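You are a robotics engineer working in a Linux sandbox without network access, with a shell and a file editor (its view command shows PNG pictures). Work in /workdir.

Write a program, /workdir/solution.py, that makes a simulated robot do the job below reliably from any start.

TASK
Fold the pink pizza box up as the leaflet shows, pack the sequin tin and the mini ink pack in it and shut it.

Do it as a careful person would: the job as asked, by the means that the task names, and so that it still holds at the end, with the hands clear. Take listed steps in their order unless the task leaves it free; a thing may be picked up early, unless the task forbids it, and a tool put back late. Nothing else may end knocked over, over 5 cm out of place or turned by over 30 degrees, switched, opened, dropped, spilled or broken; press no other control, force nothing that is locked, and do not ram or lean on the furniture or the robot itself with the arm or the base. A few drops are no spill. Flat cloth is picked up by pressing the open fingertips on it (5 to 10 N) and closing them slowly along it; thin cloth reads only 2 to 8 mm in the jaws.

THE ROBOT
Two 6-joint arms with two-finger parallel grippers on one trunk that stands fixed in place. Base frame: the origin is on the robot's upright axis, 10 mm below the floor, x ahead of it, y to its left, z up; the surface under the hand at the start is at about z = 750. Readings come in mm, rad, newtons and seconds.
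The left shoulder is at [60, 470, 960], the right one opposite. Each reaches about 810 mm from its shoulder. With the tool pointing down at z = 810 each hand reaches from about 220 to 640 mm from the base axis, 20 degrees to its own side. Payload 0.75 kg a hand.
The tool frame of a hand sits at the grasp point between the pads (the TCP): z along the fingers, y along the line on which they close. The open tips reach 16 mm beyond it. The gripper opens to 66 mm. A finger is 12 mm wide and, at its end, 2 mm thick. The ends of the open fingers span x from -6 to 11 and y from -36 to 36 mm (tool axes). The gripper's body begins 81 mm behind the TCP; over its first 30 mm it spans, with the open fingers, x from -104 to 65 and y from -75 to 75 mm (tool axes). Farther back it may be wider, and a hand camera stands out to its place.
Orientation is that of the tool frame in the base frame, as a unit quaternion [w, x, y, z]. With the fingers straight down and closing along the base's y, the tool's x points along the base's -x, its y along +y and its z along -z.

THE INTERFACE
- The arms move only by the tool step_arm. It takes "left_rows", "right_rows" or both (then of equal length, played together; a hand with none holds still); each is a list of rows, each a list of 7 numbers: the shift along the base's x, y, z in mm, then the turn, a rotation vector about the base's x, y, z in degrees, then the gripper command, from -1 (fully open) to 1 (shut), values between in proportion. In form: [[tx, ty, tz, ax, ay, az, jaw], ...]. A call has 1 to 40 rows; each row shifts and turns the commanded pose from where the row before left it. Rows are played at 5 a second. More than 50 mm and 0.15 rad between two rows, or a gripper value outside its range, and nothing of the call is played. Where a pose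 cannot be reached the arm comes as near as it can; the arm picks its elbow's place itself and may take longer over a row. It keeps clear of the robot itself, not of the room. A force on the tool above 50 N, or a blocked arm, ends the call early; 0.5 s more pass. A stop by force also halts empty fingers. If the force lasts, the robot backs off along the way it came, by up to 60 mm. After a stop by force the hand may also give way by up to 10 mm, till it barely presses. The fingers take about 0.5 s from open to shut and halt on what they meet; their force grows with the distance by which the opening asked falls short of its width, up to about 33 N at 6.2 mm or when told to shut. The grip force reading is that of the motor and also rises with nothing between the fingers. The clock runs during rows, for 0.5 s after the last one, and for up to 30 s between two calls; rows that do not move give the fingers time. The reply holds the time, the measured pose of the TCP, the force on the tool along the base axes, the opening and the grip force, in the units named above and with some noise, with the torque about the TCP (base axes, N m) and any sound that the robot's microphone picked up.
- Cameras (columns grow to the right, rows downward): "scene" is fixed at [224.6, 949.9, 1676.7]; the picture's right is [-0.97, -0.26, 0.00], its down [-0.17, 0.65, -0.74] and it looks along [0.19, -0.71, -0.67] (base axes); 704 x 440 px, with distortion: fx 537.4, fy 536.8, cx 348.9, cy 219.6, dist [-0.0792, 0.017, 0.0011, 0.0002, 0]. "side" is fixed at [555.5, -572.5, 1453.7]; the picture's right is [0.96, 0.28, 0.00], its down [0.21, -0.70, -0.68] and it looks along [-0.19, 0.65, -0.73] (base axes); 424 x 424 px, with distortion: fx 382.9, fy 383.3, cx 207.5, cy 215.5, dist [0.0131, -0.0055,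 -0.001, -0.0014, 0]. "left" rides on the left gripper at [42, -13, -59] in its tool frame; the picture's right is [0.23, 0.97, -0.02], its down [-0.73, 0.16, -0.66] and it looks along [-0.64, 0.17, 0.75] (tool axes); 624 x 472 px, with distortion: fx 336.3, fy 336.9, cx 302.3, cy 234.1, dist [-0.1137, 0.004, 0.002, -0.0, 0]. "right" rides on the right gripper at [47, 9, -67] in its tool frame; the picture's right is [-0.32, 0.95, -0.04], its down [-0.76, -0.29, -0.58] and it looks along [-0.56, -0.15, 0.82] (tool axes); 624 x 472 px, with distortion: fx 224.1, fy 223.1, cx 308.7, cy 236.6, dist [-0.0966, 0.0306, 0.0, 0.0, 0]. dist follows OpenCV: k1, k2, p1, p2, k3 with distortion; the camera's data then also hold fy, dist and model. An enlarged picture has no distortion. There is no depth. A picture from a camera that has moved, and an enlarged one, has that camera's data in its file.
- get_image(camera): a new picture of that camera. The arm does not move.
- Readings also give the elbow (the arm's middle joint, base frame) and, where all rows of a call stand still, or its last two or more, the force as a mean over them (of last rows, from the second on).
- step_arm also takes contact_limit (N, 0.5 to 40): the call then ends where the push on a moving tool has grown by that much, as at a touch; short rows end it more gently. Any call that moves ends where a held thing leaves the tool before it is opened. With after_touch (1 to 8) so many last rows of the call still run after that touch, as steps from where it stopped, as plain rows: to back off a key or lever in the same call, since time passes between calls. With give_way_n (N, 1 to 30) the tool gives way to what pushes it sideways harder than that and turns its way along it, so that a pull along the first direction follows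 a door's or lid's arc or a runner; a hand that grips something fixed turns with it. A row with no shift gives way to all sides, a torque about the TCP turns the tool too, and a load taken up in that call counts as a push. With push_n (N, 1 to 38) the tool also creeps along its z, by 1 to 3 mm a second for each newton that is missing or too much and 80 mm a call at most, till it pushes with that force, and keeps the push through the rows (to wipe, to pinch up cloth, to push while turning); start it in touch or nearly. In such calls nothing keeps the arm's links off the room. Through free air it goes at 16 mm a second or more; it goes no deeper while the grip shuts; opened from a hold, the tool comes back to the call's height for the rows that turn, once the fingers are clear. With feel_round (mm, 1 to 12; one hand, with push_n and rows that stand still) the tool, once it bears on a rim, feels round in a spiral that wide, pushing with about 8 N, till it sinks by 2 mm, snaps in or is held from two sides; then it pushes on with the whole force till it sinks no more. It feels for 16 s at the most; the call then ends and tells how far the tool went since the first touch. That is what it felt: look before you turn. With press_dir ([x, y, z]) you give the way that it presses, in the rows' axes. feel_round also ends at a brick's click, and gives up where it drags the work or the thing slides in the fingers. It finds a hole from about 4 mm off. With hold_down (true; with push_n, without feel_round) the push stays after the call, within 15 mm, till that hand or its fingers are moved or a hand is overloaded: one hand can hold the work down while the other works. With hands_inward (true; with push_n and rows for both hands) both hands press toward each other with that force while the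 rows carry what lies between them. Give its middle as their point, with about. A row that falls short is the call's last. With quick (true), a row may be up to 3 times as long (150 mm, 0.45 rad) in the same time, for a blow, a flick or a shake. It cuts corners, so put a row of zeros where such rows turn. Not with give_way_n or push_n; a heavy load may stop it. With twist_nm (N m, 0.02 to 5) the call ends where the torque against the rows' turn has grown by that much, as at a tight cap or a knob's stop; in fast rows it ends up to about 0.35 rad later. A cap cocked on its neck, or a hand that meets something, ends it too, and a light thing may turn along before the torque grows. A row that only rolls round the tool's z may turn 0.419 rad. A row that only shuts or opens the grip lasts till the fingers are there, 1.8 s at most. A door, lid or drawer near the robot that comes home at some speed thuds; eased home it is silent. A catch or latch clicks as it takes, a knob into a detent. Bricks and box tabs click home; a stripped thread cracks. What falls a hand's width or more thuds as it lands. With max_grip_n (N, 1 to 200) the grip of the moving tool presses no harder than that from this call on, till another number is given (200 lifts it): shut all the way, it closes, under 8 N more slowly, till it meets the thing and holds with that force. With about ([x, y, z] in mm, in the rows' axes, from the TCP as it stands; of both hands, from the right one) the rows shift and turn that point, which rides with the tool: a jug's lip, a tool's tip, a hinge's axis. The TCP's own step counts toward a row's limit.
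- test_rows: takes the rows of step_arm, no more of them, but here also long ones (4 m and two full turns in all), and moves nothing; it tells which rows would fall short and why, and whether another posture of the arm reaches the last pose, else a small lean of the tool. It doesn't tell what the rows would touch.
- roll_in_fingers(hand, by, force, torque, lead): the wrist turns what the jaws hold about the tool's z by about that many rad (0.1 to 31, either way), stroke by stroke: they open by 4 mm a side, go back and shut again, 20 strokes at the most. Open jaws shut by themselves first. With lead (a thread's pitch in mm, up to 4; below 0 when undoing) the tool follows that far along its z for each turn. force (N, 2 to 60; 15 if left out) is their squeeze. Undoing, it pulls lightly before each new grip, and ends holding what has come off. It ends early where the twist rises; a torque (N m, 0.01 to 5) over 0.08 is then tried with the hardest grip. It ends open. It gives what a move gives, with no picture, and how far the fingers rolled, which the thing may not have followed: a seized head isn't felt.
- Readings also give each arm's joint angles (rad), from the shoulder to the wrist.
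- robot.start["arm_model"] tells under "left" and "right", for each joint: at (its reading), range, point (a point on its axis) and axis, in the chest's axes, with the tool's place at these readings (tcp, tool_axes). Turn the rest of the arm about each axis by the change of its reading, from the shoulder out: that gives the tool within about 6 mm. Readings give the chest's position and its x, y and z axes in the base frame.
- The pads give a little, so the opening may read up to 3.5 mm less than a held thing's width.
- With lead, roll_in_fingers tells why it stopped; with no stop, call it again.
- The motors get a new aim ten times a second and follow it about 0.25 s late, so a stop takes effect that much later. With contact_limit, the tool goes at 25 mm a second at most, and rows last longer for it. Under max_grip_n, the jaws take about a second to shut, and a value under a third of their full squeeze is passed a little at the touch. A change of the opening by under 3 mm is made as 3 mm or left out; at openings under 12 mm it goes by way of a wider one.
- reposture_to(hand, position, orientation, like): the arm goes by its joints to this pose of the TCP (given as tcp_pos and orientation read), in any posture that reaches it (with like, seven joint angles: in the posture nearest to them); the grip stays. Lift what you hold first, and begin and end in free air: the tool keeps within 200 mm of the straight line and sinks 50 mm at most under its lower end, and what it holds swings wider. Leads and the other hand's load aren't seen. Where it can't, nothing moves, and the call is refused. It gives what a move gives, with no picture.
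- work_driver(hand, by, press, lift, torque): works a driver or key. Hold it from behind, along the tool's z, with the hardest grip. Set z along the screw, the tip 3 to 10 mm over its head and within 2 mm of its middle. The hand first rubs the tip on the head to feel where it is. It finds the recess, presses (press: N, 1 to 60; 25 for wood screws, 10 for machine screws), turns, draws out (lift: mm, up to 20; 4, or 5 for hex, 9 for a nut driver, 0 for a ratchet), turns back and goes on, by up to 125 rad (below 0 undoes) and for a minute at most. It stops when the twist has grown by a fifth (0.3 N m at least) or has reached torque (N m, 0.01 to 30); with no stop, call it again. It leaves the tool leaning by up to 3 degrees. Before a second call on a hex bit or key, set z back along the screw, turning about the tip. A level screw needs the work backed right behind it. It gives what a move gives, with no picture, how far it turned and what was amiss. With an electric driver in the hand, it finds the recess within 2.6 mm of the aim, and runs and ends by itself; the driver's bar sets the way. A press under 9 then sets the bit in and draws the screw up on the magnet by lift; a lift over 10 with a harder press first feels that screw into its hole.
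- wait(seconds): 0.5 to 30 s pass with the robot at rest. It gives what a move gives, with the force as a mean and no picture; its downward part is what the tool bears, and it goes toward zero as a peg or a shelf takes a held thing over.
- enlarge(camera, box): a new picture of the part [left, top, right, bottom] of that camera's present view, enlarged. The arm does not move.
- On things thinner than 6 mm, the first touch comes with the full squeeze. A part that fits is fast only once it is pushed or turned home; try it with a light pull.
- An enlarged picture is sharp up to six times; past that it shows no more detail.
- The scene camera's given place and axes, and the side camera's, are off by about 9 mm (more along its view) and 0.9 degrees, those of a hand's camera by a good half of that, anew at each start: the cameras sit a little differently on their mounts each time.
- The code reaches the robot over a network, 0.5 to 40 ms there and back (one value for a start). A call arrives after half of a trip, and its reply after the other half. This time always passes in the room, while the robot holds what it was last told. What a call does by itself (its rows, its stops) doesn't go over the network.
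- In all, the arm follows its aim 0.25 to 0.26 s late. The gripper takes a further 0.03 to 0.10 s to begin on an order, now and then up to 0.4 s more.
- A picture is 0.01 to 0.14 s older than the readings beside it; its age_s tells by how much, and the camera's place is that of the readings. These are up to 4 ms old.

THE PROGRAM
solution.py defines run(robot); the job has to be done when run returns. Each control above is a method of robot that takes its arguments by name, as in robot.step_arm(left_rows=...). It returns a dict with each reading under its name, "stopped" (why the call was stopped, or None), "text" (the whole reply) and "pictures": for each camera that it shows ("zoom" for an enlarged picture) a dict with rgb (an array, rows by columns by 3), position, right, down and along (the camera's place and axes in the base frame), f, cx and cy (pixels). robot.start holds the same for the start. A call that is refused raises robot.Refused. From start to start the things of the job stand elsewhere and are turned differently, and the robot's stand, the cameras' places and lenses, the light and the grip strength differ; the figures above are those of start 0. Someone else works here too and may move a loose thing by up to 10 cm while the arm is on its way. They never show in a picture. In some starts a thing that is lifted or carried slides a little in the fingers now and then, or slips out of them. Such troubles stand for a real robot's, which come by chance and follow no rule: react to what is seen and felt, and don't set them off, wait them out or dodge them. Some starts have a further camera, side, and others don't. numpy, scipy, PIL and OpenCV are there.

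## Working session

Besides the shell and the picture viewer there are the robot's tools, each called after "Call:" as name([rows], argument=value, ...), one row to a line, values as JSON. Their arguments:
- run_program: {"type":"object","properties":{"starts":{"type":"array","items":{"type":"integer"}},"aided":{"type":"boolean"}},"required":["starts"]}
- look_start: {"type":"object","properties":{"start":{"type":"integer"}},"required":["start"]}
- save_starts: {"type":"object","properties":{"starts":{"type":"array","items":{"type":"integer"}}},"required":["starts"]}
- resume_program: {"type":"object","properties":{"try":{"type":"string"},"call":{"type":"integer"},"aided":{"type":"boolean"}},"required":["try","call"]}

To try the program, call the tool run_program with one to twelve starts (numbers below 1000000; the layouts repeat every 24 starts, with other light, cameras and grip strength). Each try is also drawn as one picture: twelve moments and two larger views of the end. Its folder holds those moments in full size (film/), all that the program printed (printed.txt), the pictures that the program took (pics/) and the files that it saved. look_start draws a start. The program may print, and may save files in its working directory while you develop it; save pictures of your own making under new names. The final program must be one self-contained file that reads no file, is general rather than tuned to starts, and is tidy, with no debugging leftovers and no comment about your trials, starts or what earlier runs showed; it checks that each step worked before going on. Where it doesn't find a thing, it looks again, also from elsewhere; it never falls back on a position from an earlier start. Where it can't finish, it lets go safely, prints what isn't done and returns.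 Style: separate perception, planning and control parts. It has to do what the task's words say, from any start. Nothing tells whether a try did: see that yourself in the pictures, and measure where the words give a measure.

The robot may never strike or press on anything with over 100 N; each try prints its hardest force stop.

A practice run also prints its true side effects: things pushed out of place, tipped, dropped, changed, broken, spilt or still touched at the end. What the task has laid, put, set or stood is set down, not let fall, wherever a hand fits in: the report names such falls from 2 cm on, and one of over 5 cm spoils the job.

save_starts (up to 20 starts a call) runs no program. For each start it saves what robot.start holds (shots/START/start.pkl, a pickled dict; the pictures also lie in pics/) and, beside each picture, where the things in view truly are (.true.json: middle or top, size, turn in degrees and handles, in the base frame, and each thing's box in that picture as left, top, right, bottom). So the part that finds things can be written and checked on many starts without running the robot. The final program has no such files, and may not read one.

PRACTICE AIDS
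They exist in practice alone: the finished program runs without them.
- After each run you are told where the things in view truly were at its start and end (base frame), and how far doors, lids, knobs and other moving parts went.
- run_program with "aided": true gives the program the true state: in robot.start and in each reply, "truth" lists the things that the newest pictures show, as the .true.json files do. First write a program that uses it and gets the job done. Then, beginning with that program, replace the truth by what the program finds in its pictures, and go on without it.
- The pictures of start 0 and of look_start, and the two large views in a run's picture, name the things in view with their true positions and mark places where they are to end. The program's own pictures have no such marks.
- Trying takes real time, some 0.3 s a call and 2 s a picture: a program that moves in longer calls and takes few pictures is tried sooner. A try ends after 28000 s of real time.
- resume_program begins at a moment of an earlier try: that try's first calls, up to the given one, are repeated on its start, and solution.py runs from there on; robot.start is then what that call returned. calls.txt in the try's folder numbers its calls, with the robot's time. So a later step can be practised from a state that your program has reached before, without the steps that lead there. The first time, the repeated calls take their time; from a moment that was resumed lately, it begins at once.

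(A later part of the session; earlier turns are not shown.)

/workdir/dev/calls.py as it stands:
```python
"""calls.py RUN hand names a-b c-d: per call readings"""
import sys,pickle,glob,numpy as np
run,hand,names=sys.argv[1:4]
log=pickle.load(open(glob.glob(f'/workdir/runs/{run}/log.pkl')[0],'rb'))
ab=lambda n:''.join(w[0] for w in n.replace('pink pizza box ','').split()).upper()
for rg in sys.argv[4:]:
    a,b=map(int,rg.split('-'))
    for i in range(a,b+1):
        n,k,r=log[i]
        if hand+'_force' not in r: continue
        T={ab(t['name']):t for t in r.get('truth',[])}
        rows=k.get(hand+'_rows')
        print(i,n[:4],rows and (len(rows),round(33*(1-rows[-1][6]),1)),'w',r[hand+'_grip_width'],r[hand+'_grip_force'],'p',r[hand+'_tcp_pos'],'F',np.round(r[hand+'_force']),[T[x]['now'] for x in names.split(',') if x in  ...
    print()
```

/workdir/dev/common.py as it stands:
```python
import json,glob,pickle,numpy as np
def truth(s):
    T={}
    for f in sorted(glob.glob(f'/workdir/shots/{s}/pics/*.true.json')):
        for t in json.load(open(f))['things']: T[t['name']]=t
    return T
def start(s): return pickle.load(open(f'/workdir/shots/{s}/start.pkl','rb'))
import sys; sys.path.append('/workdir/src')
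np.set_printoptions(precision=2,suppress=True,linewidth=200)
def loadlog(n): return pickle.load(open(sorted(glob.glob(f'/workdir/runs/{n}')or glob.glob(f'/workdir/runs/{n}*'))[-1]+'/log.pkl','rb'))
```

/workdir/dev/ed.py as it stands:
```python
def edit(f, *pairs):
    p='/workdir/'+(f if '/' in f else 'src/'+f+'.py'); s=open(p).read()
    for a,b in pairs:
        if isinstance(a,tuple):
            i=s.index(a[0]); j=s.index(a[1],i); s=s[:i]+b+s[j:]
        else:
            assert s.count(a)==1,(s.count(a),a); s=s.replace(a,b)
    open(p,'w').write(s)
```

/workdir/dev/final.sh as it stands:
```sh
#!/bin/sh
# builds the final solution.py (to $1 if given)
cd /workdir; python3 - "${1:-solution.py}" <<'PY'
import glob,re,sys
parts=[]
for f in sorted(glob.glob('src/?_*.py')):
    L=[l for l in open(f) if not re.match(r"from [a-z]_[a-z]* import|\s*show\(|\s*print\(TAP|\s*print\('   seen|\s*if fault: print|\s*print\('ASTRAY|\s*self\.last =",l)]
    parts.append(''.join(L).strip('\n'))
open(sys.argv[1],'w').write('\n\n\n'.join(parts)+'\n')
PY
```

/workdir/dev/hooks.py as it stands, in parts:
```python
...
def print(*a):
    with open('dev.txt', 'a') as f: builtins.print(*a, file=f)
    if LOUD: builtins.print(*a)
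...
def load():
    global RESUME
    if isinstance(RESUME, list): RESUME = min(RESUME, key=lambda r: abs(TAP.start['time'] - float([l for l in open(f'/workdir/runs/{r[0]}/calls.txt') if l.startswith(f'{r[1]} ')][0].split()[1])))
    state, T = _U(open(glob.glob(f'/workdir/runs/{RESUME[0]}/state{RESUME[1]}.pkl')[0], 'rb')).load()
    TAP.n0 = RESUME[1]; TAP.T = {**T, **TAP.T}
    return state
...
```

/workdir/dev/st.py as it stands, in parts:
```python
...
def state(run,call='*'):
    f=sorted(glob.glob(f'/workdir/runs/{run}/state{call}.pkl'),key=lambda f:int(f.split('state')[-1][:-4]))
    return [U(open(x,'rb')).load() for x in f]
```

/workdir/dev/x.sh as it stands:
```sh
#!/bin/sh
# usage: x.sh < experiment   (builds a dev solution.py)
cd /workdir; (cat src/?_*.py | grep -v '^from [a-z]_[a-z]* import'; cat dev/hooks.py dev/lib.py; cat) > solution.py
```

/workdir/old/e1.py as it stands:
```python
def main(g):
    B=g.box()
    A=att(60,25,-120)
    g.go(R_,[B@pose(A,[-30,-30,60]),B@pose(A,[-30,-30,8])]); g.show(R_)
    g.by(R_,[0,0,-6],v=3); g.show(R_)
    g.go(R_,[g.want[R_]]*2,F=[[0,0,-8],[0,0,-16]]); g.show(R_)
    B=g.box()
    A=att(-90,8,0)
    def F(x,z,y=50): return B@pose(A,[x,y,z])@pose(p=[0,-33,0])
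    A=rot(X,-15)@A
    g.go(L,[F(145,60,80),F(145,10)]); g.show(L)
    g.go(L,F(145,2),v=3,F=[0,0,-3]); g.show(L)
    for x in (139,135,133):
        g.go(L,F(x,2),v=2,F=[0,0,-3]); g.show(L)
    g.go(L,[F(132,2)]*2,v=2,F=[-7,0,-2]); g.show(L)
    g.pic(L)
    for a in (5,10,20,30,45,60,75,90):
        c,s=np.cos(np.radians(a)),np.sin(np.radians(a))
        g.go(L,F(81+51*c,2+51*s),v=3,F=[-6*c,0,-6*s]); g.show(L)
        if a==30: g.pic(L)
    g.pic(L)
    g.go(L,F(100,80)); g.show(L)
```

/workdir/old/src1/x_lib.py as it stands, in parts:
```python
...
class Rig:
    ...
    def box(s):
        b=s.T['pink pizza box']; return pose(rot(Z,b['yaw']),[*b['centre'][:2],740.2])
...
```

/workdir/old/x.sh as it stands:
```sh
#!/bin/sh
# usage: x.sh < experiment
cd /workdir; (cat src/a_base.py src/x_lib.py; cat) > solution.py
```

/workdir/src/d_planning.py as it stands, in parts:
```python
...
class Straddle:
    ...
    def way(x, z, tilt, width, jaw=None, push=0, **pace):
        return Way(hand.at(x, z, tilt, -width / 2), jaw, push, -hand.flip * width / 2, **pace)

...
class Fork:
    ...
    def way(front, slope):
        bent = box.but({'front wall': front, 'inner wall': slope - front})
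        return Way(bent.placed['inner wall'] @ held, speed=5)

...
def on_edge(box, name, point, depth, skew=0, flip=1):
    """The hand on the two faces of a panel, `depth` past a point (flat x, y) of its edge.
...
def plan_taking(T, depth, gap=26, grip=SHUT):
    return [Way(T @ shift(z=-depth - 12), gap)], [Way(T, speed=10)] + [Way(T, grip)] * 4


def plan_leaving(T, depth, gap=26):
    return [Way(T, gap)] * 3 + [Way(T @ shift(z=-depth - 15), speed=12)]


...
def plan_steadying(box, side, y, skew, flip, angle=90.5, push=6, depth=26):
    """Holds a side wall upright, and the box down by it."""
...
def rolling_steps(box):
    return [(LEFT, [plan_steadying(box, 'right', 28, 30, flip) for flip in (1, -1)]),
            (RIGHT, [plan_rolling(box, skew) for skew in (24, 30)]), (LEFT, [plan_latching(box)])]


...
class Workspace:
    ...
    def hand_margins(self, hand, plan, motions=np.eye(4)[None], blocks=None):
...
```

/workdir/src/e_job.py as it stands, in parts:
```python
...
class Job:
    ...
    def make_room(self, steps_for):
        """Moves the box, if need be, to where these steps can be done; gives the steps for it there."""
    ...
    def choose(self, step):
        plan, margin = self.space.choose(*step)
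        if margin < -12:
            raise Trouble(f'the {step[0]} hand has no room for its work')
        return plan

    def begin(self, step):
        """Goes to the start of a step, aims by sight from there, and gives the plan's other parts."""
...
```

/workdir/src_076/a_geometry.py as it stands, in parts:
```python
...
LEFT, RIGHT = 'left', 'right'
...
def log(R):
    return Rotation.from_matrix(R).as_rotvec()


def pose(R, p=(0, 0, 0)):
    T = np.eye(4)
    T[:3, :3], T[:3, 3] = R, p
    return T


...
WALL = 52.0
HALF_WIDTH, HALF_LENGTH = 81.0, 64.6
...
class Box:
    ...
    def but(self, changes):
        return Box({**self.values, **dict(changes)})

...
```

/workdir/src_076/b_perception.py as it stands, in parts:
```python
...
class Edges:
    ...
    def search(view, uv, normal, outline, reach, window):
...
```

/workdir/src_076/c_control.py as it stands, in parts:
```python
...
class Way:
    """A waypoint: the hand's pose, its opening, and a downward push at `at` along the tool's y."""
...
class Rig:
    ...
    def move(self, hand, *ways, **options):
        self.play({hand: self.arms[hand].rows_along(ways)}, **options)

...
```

```bash
cd /workdir/dev; for r in ../runs/076* ../runs/07[0-5]* ../runs/069*; do [ -f $r/log.pkl ] || continue; grep -q "^RESUME *= *(" $r/solution.py && continue; n=$(grep -m1 swept $r/dev.txt | cut -d' ' -f1); [ -z "$n" ] && continue; b=$(basename $r); echo -n "$b: $(grep -c swept $r/dev.txt) "; python3 tips.py right FW,WT,IW,RFE,LS $b:$((n+1))-$((n+18)) 2>/dev/null| awk 'NR==2{printf "%s | ", $19} NR>9{wt=substr($16,3); iw=substr($17,3); printf "%d/%s/%s%s ", wt+iw, substr($19,3), $13, (substr($18,4)+0>94?"*":"")} END{print ""}'; done
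```

```text
076_start107: 5 LS75 | 76/78/-1 80/79/8* 83/80/8* 86/80/11* 88/81/16* 92/82/22* 95/83/22* 97/84/24* 98/85/32* 98/85/32* 
076_start108: 1 LS79 | 72/80/5 82/81/5 90/81/6 93/82/10 123/84/6 126/85/6 132/85/6 140/86/7 149/86/7 157/87/-0 
076_start109: 1 LS80 | 73/81/4 83/81/5 92/82/5 98/82/6 110/83/7 119/84/8 128/84/8 138/85/8 149/86/7 158/87/-2 
076_start115: 1 LS81 | 83/81/-2 88/82/4 95/82/7 106/83/7 115/84/8 123/84/7 132/85/8 141/86/8 152/86/7 158/87/-3 
076_start127: 1 LS81 | 90/81/-5 92/81/-1 93/81/4 101/84/5 117/87/4 126/88/3 134/88/4 139/87/4 146/87/6 153/88/-3 
076_start138: 1 LS76 | 79/78/6 82/79/7 85/80/9 90/81/10 93/82/12 97/83/13 151/88/6 147/88/4 148/88/-3 150/88/-2 
076_start145: 1 LS80 | 76/81/-2 91/82/-2 99/83/-1 109/84/4 120/85/3 128/85/4 133/86/5 142/86/6 153/87/6 162/88/6 
076_start157: 1 LS80 | 85/81/4 88/81/5 91/81/5 108/85/4 120/86/4 125/86/4 135/86/4 143/87/4 146/87/6 150/87/-2 
070_start100: 1 LS80 | 77/81/4 89/82/4 97/82/5 108/83/4 114/84/4 120/84/5 127/85/6 135/85/6 142/86/0 150/86/4 
070_start107: 2 LS77 | 77/80/6 81/80/7* 86/81/10* 91/82/11* 94/82/17* 114/86/13* 114/86/15* 115/86/18* 116/86/22* 117/86/27* 
070_start108: 2 LS78 | 77/80/5 82/80/8* 89/82/8* 92/82/12* 97/83/16* 111/85/15* 111/85/17* 112/85/18* 113/85/27* 114/85/31* 
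070_start109: 3 LS76 | 76/79/5 79/80/7 86/81/8* 91/82/12* 93/82/14* 108/86/16* 110/86/17* 111/86/20* 111/86/26* 112/86/27* 
070_start110: 1 LS79 | 78/81/1 82/81/6 90/82/7* 96/83/8* 122/84/5 126/85/6 132/85/6 138/86/6 143/86/5 155/87/-0 
070_start111: 1 LS79 | 85/81/-3 88/81/-2 98/83/6 112/84/4 117/84/6 122/84/6 130/85/7 139/86/7 151/87/6 161/88/-4 
070_start114: 1 LS80 | 86/81/5 92/82/4 98/83/4 110/84/3 119/85/4 123/85/4 129/85/5 136/86/5 150/87/5 154/87/-3 
070_start30: 1 LS79 | 87/80/6 89/80/6 109/86/4 115/87/3 120/87/3 127/88/4 132/86/4 142/87/4 141/87/4 156/88/6 
070_start32: 1 
069_start10: 1 LS78 | 77/80/4 82/81/8 90/82/10* 95/83/11* 118/86/5* 140/86/6 143/86/5 147/86/6 152/87/5 160/87/-3 
069_start121: 1 LS77 | 70/80/-1 84/83/2 94/86/5 109/88/3 120/89/4 127/90/4 133/90/3 146/89/4 152/90/3 160/90/-4 
069_start21: 1 LS80 | 80/82/-3 86/82/4 95/82/5 101/82/4 110/83/5 120/84/6 126/84/5 135/85/8 145/86/7 156/87/6 
069_start24: 1 LS81 | 81/82/4 94/82/5 102/83/5 108/83/6 119/84/6 126/85/4 133/85/5 148/87/3 146/87/4 157/88/-3 
069_start28: 1 LS78 | 80/79/6 83/80/8 98/83/6 120/87/4 126/87/4 126/86/4 130/85/5 136/86/4 148/88/3 151/89/2 
069_start3: 1 LS80 | 86/80/-1 88/81/6 91/82/7 95/83/10 140/87/5 139/87/4 139/87/4 143/87/5 148/87/6 155/88/-2 
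069_start30: 1 LS79 | 86/79/6 88/80/8 90/81/8 121/88/4 123/88/4 127/87/4 130/85/6 136/86/4 144/87/5 152/88/-2 
069_start31: 1 LS79 | 78/80/-2 83/81/5 89/82/8* 95/82/10* 127/85/5 128/85/5 132/85/4 137/86/5 143/86/-2 154/87/6 
069_start33: 1 LS78 | 81/79/4 83/80/6 88/81/8 90/81/12 94/82/13 150/89/4 148/89/6 148/89/4 151/89/5 157/89/6 
069_start47: 1 LS79 | 79/80/-1 84/81/4 99/83/7 119/85/4 125/86/4 129/86/4 133/86/5 139/86/4 154/88/5 153/88/-5 
069_start98: 1 LS80 | 80/81/4 88/82/4 101/83/5 112/84/5 118/84/4 124/85/4 129/85/4 136/86/6 146/86/6 161/88/5 
```

```bash
cd /workdir; sed -n '4,95p' runs/076_start107/dev.txt | grep -v "pinch\|peak e" | grep "LS\|RS\|done" | cut -c1-130; for r in runs/076*; do echo -n "$(basename $r): "; grep -o "\bLS[0-9]*" $r/dev.txt | tr '\n' ' '; echo; done
```

```text
312  look q0.73 1s B 254 221 -18 RS24 | err  
319 crease right side e 2 -0 2 F7 w2.2/9 B 253 222 -18 RS93
331  look q0.59 3s B 256 221 -18 RS54 | err  
338 crease right side e 3 -3 3 F8 w1.1/23 B 256 216 -17 t2 RS136
344  look q0.71 1s B 258 223 -19 RS80 | err  
419  look q0.88 2s B 427 225 9 LS21 | err  
426 crease left side e 3 -4 3 F10 w1.5/7 B 429 228 8 t1 LS97
433  look q0.86 1s B 425 233 11 LS56 | err  
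440 crease left side e 1 -2 3 F12 w1.1/23 B 425 235 11 t1 LS135
447  look q0.85 2s B 422 240 12 LS80 | err  
[447 fold_side_walls done]
473 crease right front ear e -1 1 -2 F12 w1.1/23 B 407 241 -3 t1 FW-4 RS84 RFE149
480  look q0.77 1s B 407 241 -3 RS81 RFE89 | err x+2 
488 crease left front ear e 1 1 -0 F11 w1.1/24 B 407 241 -3 FW-1 LS84 LFE149
495  look q0.76 1s B 407 241 -3 LS81 LFE89 | err  
503 crease right back ear e -1 1 -3 F13 w1.1/23 B 407 241 -3 RS84 RBE148
518 crease left back ear e -0 -1 -2 F11 w1.1/23 B 407 241 -3 LS84 LBE148 RS81
[527 fold_ears done]
595  look q0.81 2s B 408 244 -4 WT1 IW22 RS75 | err  
[618 raise_front_wall done]
076_start107: LS14 LS6 LS43 LS21 LS97 LS56 LS135 LS80 LS84 LS81 LS84 LS81 LS76 LS85 LS81 LS92 LS81 LS86 LS89 
076_start108: LS5 LS12 LS56 LS30 LS LS96 LS56 LS135 LS80 LS77 LS84 LS81 LS LS LS85 LS81 LS LS88 
076_start109: LS44 LS22 LS98 LS56 LS136 LS81 LS85 LS81 LS84 LS81 LS88 
076_start115: LS44 LS22 LS94 LS55 LS136 LS81 LS84 LS81 LS84 LS81 LS88 
076_start127: LS44 LS22 LS91 LS53 LS136 LS78 LS83 LS88 
076_start138: LS45 LS22 LS98 LS56 LS137 LS81 LS85 LS82 LS LS76 LS89 
076_start145: LS43 LS21 LS92 LS53 LS135 LS80 LS84 LS81 LS84 LS81 LS88 
076_start157: LS44 LS22 LS91 LS52 LS136 LS75 LS136 LS78 LS84 LS81 LS88 
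```

```bash
cd /workdir/dev; sed -n '79,96p' ../runs/076_start107/dev.txt | cut -c1-140; python3 - <<'EOF'
import pickle,glob,re
ab=lambda n:''.join(w[0] for w in n.replace('pink pizza box ','').split()).upper()
for d in sorted(glob.glob('/workdir/runs/076_*')+glob.glob('/workdir/runs/070_start1*')):
    txt=open(d+'/dev.txt').read()
    try: a=int(re.search(r'\[(\d+) fold_ears',txt).group(1)); b=int(re.search(r'(\d+) swept',txt).group(1))
    except: continue
    marks={int(m.group(1)):m.group(2) for m in re.finditer(r'^(\d+) (pinch|peak|crease|swept)',txt,re.M)}
    L=pickle.load(open(d+'/log.pkl','rb')); T={}; last=None; out=[]
    for i,(n,k,r) in enumerate(L[:b+1]):
        T.update({ab(t['name']):t for t in r.get('truth',[])})
        if i>=a:
            v=(round(T['LS']['now']),round(T['RS']['now']))
            if i in marks: out.append(f'{marks[i]}{i}')
            if last is None or max(abs(v[0]-last[0]),abs(v[1]-last[1]))>1: out.append(f'{i}:{v[0]}/{v[1]}'); last=v
    print(d[14:],' '.join(out)); del L
EOF
```

```text
534 pinch -2.4,-1.0 e 2 -1 -2 F22 w48.5/7 B 406 240 -3 LS81
535 peak e -2 -1 -5 F19 w42.9/0 B 406 241 -3 LS76 LFE96
543  look q0.84 2s B 406 241 -3 LFE89 | err  
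550 pinch -2.7,-1.6 e 2 -0 -1 F22 w47.7/3 B 406 241 -3 
551 peak e 1 -5 -6 F22 w43.7/0 B 406 241 -3 LFE97
559  look q0.84 2s B 406 241 -3 LFE89 | err  
566 pinch -3.0,-2.8 e 3 1 -1 F21 w47.7/0 B 406 241 -3 
567 peak e 2 -5 -5 F22 w44.8/0 B 406 241 -3 LFE98
575  look q0.84 2s B 407 241 -3 LFE89 | err  
582 pinch -2.3,-2.8 e 1 -0 -2 F25 w52.5/9 B 407 241 -3 
583 peak e 0 -1 -3 F22 w50.7/4 B 407 242 -4 WT6 IW42
FAULT 585 stopped in row 3 (left hand): the held thing left the tool; the commanded pose is now the 
595  look q0.81 2s B 408 244 -4 WT1 IW22 RS75 | err  
ASTRAY 600 [8.3 0.9 5.2]
610 crease front wall e -1 -0 0 F23 w3.0/7 B 408 245 -4 FW59 WT-5 IW6
618  look q0.79 5s B 407 245 -4 FW31 WT0 IW16 | err  
[618 raise_front_wall done]
  move to 374 140 12
070_start100 310:81/82 pinch317 peak318 318:81/80 pinch333 peak334 pinch349 peak350 crease372 386:80/78 398:80/91 swept404Traceback (most recent call last):
  File "<stdin>", line 8, in <module>
FileNotFoundError: [Errno 2] No such file or directory: '/workdir/runs/070_start101/log.pkl'
```

```bash
cd /workdir/dev; cat > ls_.py <<'EOF'
import pickle,glob,re,os,sys
ab=lambda n:''.join(w[0] for w in n.replace('pink pizza box ','').split()).upper()
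for d in sorted(sum((glob.glob('/workdir/runs/'+a) for a in sys.argv[1:]),[])):
    if not os.path.exists(d+'/log.pkl'): continue
    txt=open(d+'/dev.txt').read()
    try: a=int(re.search(r'\[(\d+) fold_ears',txt).group(1)); b=int(re.search(r'(\d+) swept',txt).group(1))
    except: continue
    marks={int(m.group(1)):m.group(2) for m in re.finditer(r'^(\d+) (peak|crease|swept)',txt,re.M)}
    L=pickle.load(open(d+'/log.pkl','rb')); T={}; last=None; out=[]
    for i,(n,k,r) in enumerate(L[:b+1]):
        T.update({ab(t['name']):t for t in r.get('truth',[])})
        if i>=a:
            v=(round(T['LS']['now']),round(T['RS']['now']))
            if i in marks: out.append(f'{marks[i]}{i}')
            if last is None or max(abs(v[0]-last[0]),abs(v[1]-last[1]))>1: out.append(f'{i}:{v[0]}/{v[1]}'); last=v
    print(d[14:],' '.join(out)); del L
EOF
python3 ls_.py '076*' '070_start1*' '069_start33' 069_start10 069_start121
```

```text
069_start10 265:82/81 peak273 273:79/81 275:79/79 crease296 322:78/91 swept328
069_start121 306:81/81 peak314 314:79/81 315:77/81 peak344 crease365 379:77/79 392:77/92 swept398
069_start33 251:81/81 peak259 259:78/87 260:78/82 peak275 276:78/79 crease297 311:78/77 323:78/90 swept329
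070_start100 310:81/82 peak318 318:81/80 peak334 peak350 crease372 386:80/78 398:80/91 swept404
070_start107 480:81/82 peak488 489:76/82 peak504 504:80/81 505:78/79 peak534 crease556 570:78/77 582:78/89 swept588
070_start108 326:81/81 peak334 336:79/81 349:79/79 crease369 395:78/90 swept401
070_start109 693:81/81 peak701 701:76/81 702:76/79 peak717 crease740 766:76/90 swept772
070_start110 302:82/82 peak310 310:80/82 312:80/80 crease336 350:79/78 362:79/90 swept368
070_start111 261:81/82 peak269 269:80/86 270:79/82 peak285 crease307 308:80/80 crease329 355:80/91 swept361
070_start114 272:81/82 peak279 280:81/79 peak293 305:80/77 crease322 334:80/74 344:80/91 swept349
076_start107 527:81/81 peak535 535:76/81 peak551 peak567 peak583 586:76/76 crease610 636:75/89 swept642
076_start108 437:81/81 peak445 445:79/81 peak461 461:81/80 475:80/77 crease495 521:79/90 swept527
076_start109 286:81/81 peak294 295:81/79 peak310 crease333 347:81/77 359:80/90 swept365
076_start115 265:81/81 peak273 peak289 290:81/79 crease311 337:81/90 swept343
076_start127 255:81/82 peak262 262:82/80 263:81/78 peak276 crease295 307:81/76 317:81/90 swept322
076_start138 281:82/81 peak288 peak302 302:76/80 315:76/76 crease332 354:76/91 swept359
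076_start145 347:81/81 peak355 356:80/79 peak371 crease405 432:80/92 swept438
076_start157 327:82/82 peak347 348:81/79 peak363 crease388 402:80/76 414:80/90 swept420
```

```bash
cd /workdir/dev; cat > e.py <<'EOF'
from ed import edit
edit('d_planning',("""def rolling_steps(box):
    return [(LEFT, [plan_steadying(box, 'right', 28, 30, flip) for flip in (1, -1)]),
""",'''def rolling_steps(box):
    """Both side walls are set upright first, for the ear of a wall that leans out stands in the flap's way."""
    return [(LEFT, [plan_steadying(box, 'left', 0, skew, flip) for skew in (0, 25) for flip in (1, -1)]),
            (LEFT, [plan_steadying(box, 'right', 28, 30, flip) for flip in (1, -1)]),
'''))
edit('e_job',("""            steadying, rolling, _ = self.make_room(rolling_steps)
""","""            righting, steadying, rolling, _ = self.make_room(rolling_steps)
            rig.move(LEFT, *chain(*self.begin(righting)))
"""))
EOF
python3 e.py; grep -n "rolling_steps" *.py | head; ./x.sh < e1.py; timeout 500 python3 fake.py '076_start10*' 2>&1 | tail; echo "RESUME=('076_start107',618); STOP=4" | ./x.sh
```

```text
dry.py:21:    stage('roll',rolling_steps,tray)
e.py:2:edit('d_planning',("""def rolling_steps(box):
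e.py:4:""",'''def rolling_steps(box):
e.py:9:edit('e_job',("""            steadying, rolling, _ = self.make_room(rolling_steps)
e.py:10:""","""            righting, steadying, rolling, _ = self.make_room(rolling_steps)
107 |side >314 220 -20 >434 220 -4 |fold >410 240 -4 |fron |inne >398 140 20 |back |fold >362 160 4 >410 160 -4 |pack >386 100 -4 m5 r14 |pack m5 r14 |shut
108 |side >446 160 17 >398 320 -4 |fold >398 280 -12 |fron |inne >386 140 4 |back |fold >410 160 -4 |pack >374 120 -4 m5 r14 |pack m4 r14 |shut
109 |side >326 220 5 >410 220 28 |fold >338 220 -4 |fron |inne >374 160 28 |back >374 160 4 |fold >350 160 4 >374 160 -12 |pack >314 140 -4 m5 r14 |pack m5 r14 |shut
173.624 MB
```

Call:
resume_program(try="076_start107", call=618, aided=true)

```text
start 107: the program ran to its end; ended at 1309 s after 77 calls; force stops 0; side effects: none; picture: runs/080_start107/film.png
truly, at the start (base frame, mm): pink pizza box middle [389.0, 116.0, 734.0], turned -20.0 degrees; sequin tin middle [299.0, -220.0, 750.0], turned 43.0 degrees; pink pizza box inside top [389.0, 117.0, 735.0], turned -20.0 degrees; mini ink pack middle [403.0, -251.0, 750.0], turned -15.0 degrees; pink pizza box left side middle [288.0, 152.0, 734.0], turned to -0.0 degrees (shut 90.0, open 0.0); pink pizza box left back ear middle [319.0, 237.0, 734.0], turned to 0.0 degrees (shut 90.0, open 0.0); pink pizza box left front ear middle [257.0, 66.0, 734.0], turned to -0.0 degrees (shut 90.0, open 0.0); pink pizza box back wall middle [419.0, 201.0, 734.0], turned to -0.0 degrees (shut 90.0, open 0.0); pink pizza box front wall middle [358.0, 30.0, 734.0], turned to -0.0 degrees (shut 90.0, open 0.0); pink pizza box wall top middle [348.0, 4.0, 734.0], turned to -0.0 degrees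 (shut 90.0, open 0.0); small project board middle [349.0, -252.0, 737.0], turned -116.0 degrees; pink pizza box inner wall middle [339.0, -23.0, 734.0], turned to 0.0 degrees (shut 90.0, open 0.0); pink pizza box left lid wing middle [359.0, 319.0, 734.0], turned to 0.0 degrees (shut 90.0, open 0.0); pink pizza box right side middle [489.0, 79.0, 734.0], turned to -0.0 degrees (shut 90.0, open 0.0); pink pizza box lid middle [449.0, 283.0, 734.0], turned to 0.0 degrees (shut 90.0, open 0.0); pink pizza box right back ear middle [520.0, 164.0, 734.0], turned to 0.0 degrees (shut 90.0, open 0.0)
truly, at the end (base frame, mm): pink pizza box middle [400.0, 141.0, 734.0], turned 19.0 degrees; sequin tin middle [299.0, -220.0, 750.0], turned 43.0 degrees; pink pizza box inside top [399.0, 142.0, 735.0], turned 19.0 degrees; mini ink pack middle [403.0, -251.0, 750.0], turned -15.0 degrees; small project board middle [349.0, -252.0, 737.0], turned -116.0 degrees; pink pizza box lid middle [341.0, 308.0, 734.0], turned to -0.0 degrees (shut 90.0, open 0.0); pink pizza box right back ear middle [429.0, 218.0, 759.0], turned to 88.1 degrees (shut 90.0, open 0.0); pink pizza box left back ear middle [328.0, 183.0, 760.0], turned to 87.7 degrees (shut 90.0, open 0.0); pink pizza box lid flap middle [314.0, 387.0, 734.0], turned to 0.1 degrees (shut 90.0, open 0.0); pink pizza box right lid wing middle [432.0, 344.0, 735.0], turned to 1.2 degrees (shut 90.0, open 0.0); pink pizza box back wall middle [370.0, 226.0, 734.0], turned to 0.0 degrees (shut 90.0, open 0.0); pink pizza box left lid wing middle [248.0, 279.0, 735.0], turned to 1.1 degrees (shut 90.0, open 0.0); pink pizza box right side middle [476.0, 167.0, 760.0], turned to 91.5 degrees (shut 90.0, open 0.0); pink pizza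 box left side middle [323.0, 114.0, 760.0], turned to 89.5 degrees (shut 90.0, open 0.0); pink pizza box wall top middle [421.0, 82.0, 786.0], turned to 91.8 degrees (shut 90.0, open 0.0); pink pizza box inner wall middle [420.0, 84.0, 760.0], turned to 87.4 degrees (shut 90.0, open 0.0)
truly, parts that move: pink pizza box left side turns from 90 (shut) to 0 (open) degrees: -0 at the start, -0 to 89.5 on the way, 89.5 at the end; pink pizza box left back ear turns from 90 (shut) to 0 (open) degrees: 0 at the start, 0 to 87.8 on the way, 87.7 at the end; pink pizza box left front ear turns from 90 (shut) to 0 (open) degrees: -0 at the start, -0 to 91.8 on the way, 89.6 at the end; pink pizza box back wall turns from 90 (shut) to 0 (open) degrees: -0 at the start, -0 to -0 on the way, 0 at the end; pink pizza box front wall turns from 90 (shut) to 0 (open) degrees: -0 at the start, -0 to 90.6 on the way, 89.5 at the end; pink pizza box wall top turns from 90 (shut) to 0 (open) degrees: -0 at the start, -0 to 93.3 on the way, 91.8 at the end; pink pizza box inner wall turns from 90 (shut) to 0 (open) degrees: 0 at the start, 0 to 125.4 on the way, 87.4 at the end; pink pizza box left lid wing turns from 90 (shut) to 0 (open) degrees: 0 at the start, 0 to 1.1 on the way, 1.1 at the end
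DONE
```

```bash
cd /workdir; cut -c1-170 runs/080_start107/dev.txt | head -32
```

```text
  move to 398 140 20
630  look q0.78 1s B 397 141 20 FW31 IW16 LS75 LFE89 LBE88 RS76 RFE87 RBE88 | err  
649 swept e 0 -1 1 F15 w35.5/0 B 400 139 19 FW79 WT5 IW26 LS81 RS91
670 rolled e 1 1 3 F9 w29.2/0 B 400 139 19 FW90 WT31 IW123 LS88
672 clamped e 3 -0 2 F0 w5.9/7 B 400 140 19 WT55 RFE90
679 press 0 e 2 -2 1 F13 w0.0/18 B 400 140 19 
680 press 10 e 0 1 -3 F13 w0.0/19 B 400 140 19 
681 press 20 e 1 2 -3 F25 w0.0/18 B 400 140 19 WT68 IW112
682 press 25 e -0 2 -5 F31 w0.0/18 B 400 140 19 WT83 IW98
683 heard click, click
683 press 30 e -0 2 -6 F42 w0.0/18 B 400 140 19 WT92 IW89
692  look q0.78 2s B 400 141 19  | err  
695 latched? 89 91 90
[695 roll_inner_wall done]
```

```bash
cd /workdir/dev; cat st.py; python3 - <<'EOF'
from st import *
EOF
```

```text
"""state(run, call): a saved Job, offline"""
from common import *
import e_job
class U(pickle.Unpickler):
    def persistent_load(s,p): return getattr(e_job,p,None)
def state(run,call='*'):
    f=sorted(glob.glob(f'/workdir/runs/{run}/state{call}.pkl'),key=lambda f:int(f.split('state')[-1][:-4]))
    return [U(open(x,'rb')).load() for x in f]
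```

```bash
cd /workdir/dev; python3 - <<'EOF'
from st import *
from e_job import *
(job,_),T=state('076_start107',618)[0]
for p in ((374,140,12),(326,160,12),(386,140,4),(340,120,4),(314,160,-4),(410,140,12)):
    b=job.box.but(zip(('x','y','yaw'),p))
    print(p,[(y,s,f,round(job.space.hand_margins(LEFT,plan_steadying(b,'left',y,s,f))[0])) for y,s in ((0,0),(0,25),(0,-25),(-20,0),(-20,-25),(20,35)) for f in (1,-1)])
EOF
```

```text
(374, 140, 12) [(0, 0, 1, 7), (0, 0, -1, -99), (0, 25, 1, -99), (0, 25, -1, -99), (0, -25, 1, 14), (0, -25, -1, -99), (-20, 0, 1, 12), (-20, 0, -1, -99), (-20, -25, 1, 18), (-20, -25, -1, -99), (20, 35, 1, -99), (20, 35, -1, -99)]
(326, 160, 12) [(0, 0, 1, -14), (0, 0, -1, -99), (0, 25, 1, -99), (0, 25, -1, -99), (0, -25, 1, -25), (0, -25, -1, -99), (-20, 0, 1, -14), (-20, 0, -1, -99), (-20, -25, 1, -21), (-20, -25, -1, -99), (20, 35, 1, -99), (20, 35, -1, -99)]
(386, 140, 4) [(0, 0, 1, 18), (0, 0, -1, -99), (0, 25, 1, -99), (0, 25, -1, -99), (0, -25, 1, 18), (0, -25, -1, -99), (-20, 0, 1, 19), (-20, 0, -1, -99), (-20, -25, 1, 19), (-20, -25, -1, -99), (20, 35, 1, -99), (20, 35, -1, 10)]
(340, 120, 4) [(0, 0, 1, -14), (0, 0, -1, -99), (0, 25, 1, -99), (0, 25, -1, -99), (0, -25, 1, -21), (0, -25, -1, -99), (-20, 0, 1, -14), (-20, 0, -1, -99), (-20, -25, 1, -19), (-20, -25, -1, -99), (20, 35, 1, -99), (20, 35, -1, -99)]
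(314, 160, -4) [(0, 0, 1, -14), (0, 0, -1, -99), (0, 25, 1, -99), (0, 25, -1, -99), (0, -25, 1, -26), (0, -25, -1, -99), (-20, 0, 1, -14), (-20, 0, -1, -99), (-20, -25, 1, -26), (-20, -25, -1, -99), (20, 35, 1, -99), (20, 35, -1, -34)]
(410, 140, 12) [(0, 0, 1, 34), (0, 0, -1, -99), (0, 25, 1, -99), (0, 25, -1, -99), (0, -25, 1, 45), (0, -25, -1, -99), (-20, 0, 1, 38), (-20, 0, -1, -99), (-20, -25, 1, 39), (-20, -25, -1, -99), (20, 35, 1, -99), (20, 35, -1, -99)]
```

```bash
cd /workdir/dev; cat > e.py <<'EOF'
from ed import edit
edit('d_planning',("[plan_steadying(box, 'left', 0, skew, flip) for skew in (0, 25) for flip in (1, -1)]","[plan_righting(box, skew, flip) for skew in (0, -20) for flip in (1, -1)]"),
('''    """Both side walls are set upright first, for the ear of a wall that leans out stands in the flap's way."""
''',''),
("def plan_steadying(",'''def plan_righting(box, skew, flip, depth=24):
    """Pinches the left side wall upright, for the ear of a wall that leans out stands in the front flap's way."""
    leaning, upright = (on_edge(b, 'left side', (-HALF_WIDTH - WALL, -20), depth, skew, flip)
                        for b in (box, box.but({'left side': 90})))
    ready, take = plan_taking(pose(upright[:3, :3], leaning[:3, 3]), depth, 30)
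    return ready, take + [Way(upright, speed=3)] + plan_leaving(upright, depth)


def plan_steadying('''))
EOF
python3 e.py; python3 - <<'EOF'
from st import *
from e_job import *
(job,_),T=state('076_start107',618)[0]
for p in ((374,140,12),(326,160,12),(386,140,4),(340,120,4),(314,160,-4),(410,140,12)):
    b=job.box.but(zip(('x','y','yaw'),p))
    print(p,[round(job.space.hand_margins(LEFT,pl)[0]) for pl in rolling_steps(b)[0][1]],[round(job.space.choose(*s)[1]) for s in rolling_steps(b)])
EOF
./x.sh < e1.py; timeout 500 python3 fake.py '076_start10*' 2>&1 | tail; echo "RESUME=('076_start107',618); STOP=4" | ./x.sh
```

```text
(374, 140, 12) [33, 28, 27, 27] [33, 50, 15, 32]
(326, 160, 12) [10, 10, 1, 1] [10, 41, 13, 52]
(386, 140, 4) [41, 41, 38, 38] [41, 49, 6, 17]
(340, 120, 4) [10, 10, 1, 1] [10, 54, 13, 32]
(314, 160, -4) [5, 4, 1, 1] [5, 61, -99, 44]
(410, 140, 12) [69, 36, 40, 40] [69, 50, 6, 14]
107 |side >314 220 -20 >434 220 -4 |fold >410 240 -4 |fron |inne >374 140 12 |back |fold >410 160 -4 |pack >386 100 -4 m5 r14 |pack m5 r14 |shut
108 |side >446 160 17 >398 320 -4 |fold >398 280 -12 |fron |inne >386 140 4 |back |fold >410 160 -4 |pack >374 120 -4 m5 r14 |pack m4 r14 |shut
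109 |side >326 220 5 >410 220 28 |fold >338 220 -4 |fron |inne >326 160 12 |back >326 160 -4 |fold >374 180 -12 |pack >314 140 -4 m5 r14 |pack m5 r14 |shut
176.12 MB
```

Call:
resume_program(try="076_start107", call=618, aided=true)

```text
start 107: the program ran to its end; ended at 1312 s after 77 calls; force stops 0; side effects: none; picture: runs/081_start107/film.png
truly, at the start (base frame, mm): pink pizza box middle [389.0, 116.0, 734.0], turned -20.0 degrees; sequin tin middle [299.0, -220.0, 750.0], turned 43.0 degrees; pink pizza box inside top [389.0, 117.0, 735.0], turned -20.0 degrees; mini ink pack middle [403.0, -251.0, 750.0], turned -15.0 degrees; pink pizza box left side middle [288.0, 152.0, 734.0], turned to -0.0 degrees (shut 90.0, open 0.0); pink pizza box left back ear middle [319.0, 237.0, 734.0], turned to 0.0 degrees (shut 90.0, open 0.0); pink pizza box left front ear middle [257.0, 66.0, 734.0], turned to -0.0 degrees (shut 90.0, open 0.0); pink pizza box back wall middle [419.0, 201.0, 734.0], turned to -0.0 degrees (shut 90.0, open 0.0); pink pizza box front wall middle [358.0, 30.0, 734.0], turned to -0.0 degrees (shut 90.0, open 0.0); pink pizza box wall top middle [348.0, 4.0, 734.0], turned to -0.0 degrees (shut 90.0, open 0.0); small project board middle [349.0, -252.0, 737.0], turned -116.0 degrees; pink pizza box inner wall middle [339.0, -23.0, 734.0], turned to 0.0 degrees (shut 90.0, open 0.0); pink pizza box left lid wing middle [359.0, 319.0, 734.0], turned to 0.0 degrees (shut 90.0, open 0.0); pink pizza box right side middle [489.0, 79.0, 734.0], turned to -0.0 degrees (shut 90.0, open 0.0); pink pizza box lid middle [449.0, 283.0, 734.0], turned to 0.0 degrees (shut 90.0, open 0.0); pink pizza box right back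 ear middle [520.0, 164.0, 734.0], turned to 0.0 degrees (shut 90.0, open 0.0)
truly, at the end (base frame, mm): pink pizza box middle [373.0, 143.0, 734.0], turned 12.0 degrees; sequin tin middle [299.0, -220.0, 750.0], turned 43.0 degrees; pink pizza box inside top [373.0, 144.0, 735.0], turned 12.0 degrees; mini ink pack middle [403.0, -251.0, 750.0], turned -15.0 degrees; small project board middle [349.0, -252.0, 737.0], turned -116.0 degrees; pink pizza box right back ear middle [412.0, 215.0, 760.0], turned to 88.1 degrees (shut 90.0, open 0.0); pink pizza box lid middle [337.0, 316.0, 734.0], turned to -0.0 degrees (shut 90.0, open 0.0); pink pizza box left back ear middle [308.0, 193.0, 760.0], turned to 87.7 degrees (shut 90.0, open 0.0); pink pizza box right lid wing middle [431.0, 340.0, 735.0], turned to 1.2 degrees (shut 90.0, open 0.0); pink pizza box lid flap middle [320.0, 398.0, 734.0], turned to 0.1 degrees (shut 90.0, open 0.0); pink pizza box back wall middle [355.0, 231.0, 734.0], turned to 0.0 degrees (shut 90.0, open 0.0); pink pizza box left lid wing middle [241.0, 300.0, 735.0], turned to 1.1 degrees (shut 90.0, open 0.0); pink pizza box right side middle [452.0, 159.0, 760.0], turned to 90.6 degrees (shut 90.0, open 0.0); pink pizza box left side middle [294.0, 126.0, 760.0], turned to 89.3 degrees (shut 90.0, open 0.0); pink pizza box wall top middle [386.0, 81.0, 786.0], turned to 89.0 degrees (shut 90.0, open 0.0); pink pizza box inner wall middle [386.0, 84.0, 761.0], turned to 90.2 degrees (shut 90.0, open 0.0)
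truly, parts that move: pink pizza box left side turns from 90 (shut) to 0 (open) degrees: -0 at the start, -0 to 89.3 on the way, 89.3 at the end; pink pizza box left back ear turns from 90 (shut) to 0 (open) degrees: 0 at the start, 0 to 87.8 on the way, 87.7 at the end; pink pizza box left front ear turns from 90 (shut) to 0 (open) degrees: -0 at the start, -0 to 91.8 on the way, 89.6 at the end; pink pizza box back wall turns from 90 (shut) to 0 (open) degrees: -0 at the start, -0.1 to 0.1 on the way, 0 at the end; pink pizza box front wall turns from 90 (shut) to 0 (open) degrees: -0 at the start, -0 to 90.5 on the way, 89.5 at the end; pink pizza box wall top turns from 90 (shut) to 0 (open) degrees: -0 at the start, -0 to 90.5 on the way, 89 at the end; pink pizza box inner wall turns from 90 (shut) to 0 (open) degrees: 0 at the start, 0 to 125.4 on the way, 90.2 at the end; pink pizza box left lid wing turns from 90 (shut) to 0 (open) degrees: 0 at the start, 0 to 1.1 on the way, 1.1 at the end
DONE
```

```bash
cd /workdir; cut -c1-170 runs/081_start107/dev.txt | head -32; cd dev; python3 calls.py 081_start107 left LS,RS 631-643 | cut -c1-150
```

```text
  move to 374 140 12
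630  look q0.81 1s B 372 142 12 FW31 IW16 LS75 LFE89 LBE88 RS75 RFE87 RBE88 | err  
649 swept e 0 -2 -0 F13 w34.4/0 B 373 142 12 FW78 WT5 IW26 LS81 RS90
670 rolled e 0 0 1 F16 w28.9/0 B 373 141 12 FW90 WT30 IW124 LS88
672 clamped e 2 -1 3 F7 w5.9/7 B 374 142 12 t1 WT55 RFE90
679 press 0 e -0 1 -0 F4 w0.0/18 B 374 142 12 t1 
680 press 10 e 1 2 -2 F18 w0.0/18 B 373 142 12 t2 
681 press 20 e 0 2 -3 F26 w0.0/17 B 373 142 12 t2 WT69 IW111
682 press 25 e -0 2 -4 F29 w0.0/18 B 373 142 12 t2 WT81 IW100
683 heard click, click
683 press 30 e 0 3 -5 F38 w0.0/18 B 373 142 12 t1 WT90 IW91
692  look q0.77 2s B 373 143 12  | err  
695 latched? 88 91 89
[695 roll_inner_wall done]
Traceback (most recent call last):
  File "/workdir/dev/calls.py", line 9, in <module>
    n,k,r=log[i]
          ~~~^^^
IndexError: list index out of range
```

```bash
cd /workdir; cp -r src src_082; cd dev; ./final.sh /tmp/final.py; python3 lint.py; ./final.sh; wc ../solution.py; grep -n "TAP\|show(\|f0(\|f1(\|truth\|open(" ../solution.py
```

```text
unused ['run', '__getitem__']
undefined set()
long []
["print('Trying again:', trouble)", "print(f'Stopped: {trouble}. Not done: ' + '; '.join(name for name, _ in stages[number:]) + '.')", "print('The box is folded, packed and shut.')"]
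  2314  13270 108758 ../solution.py
```

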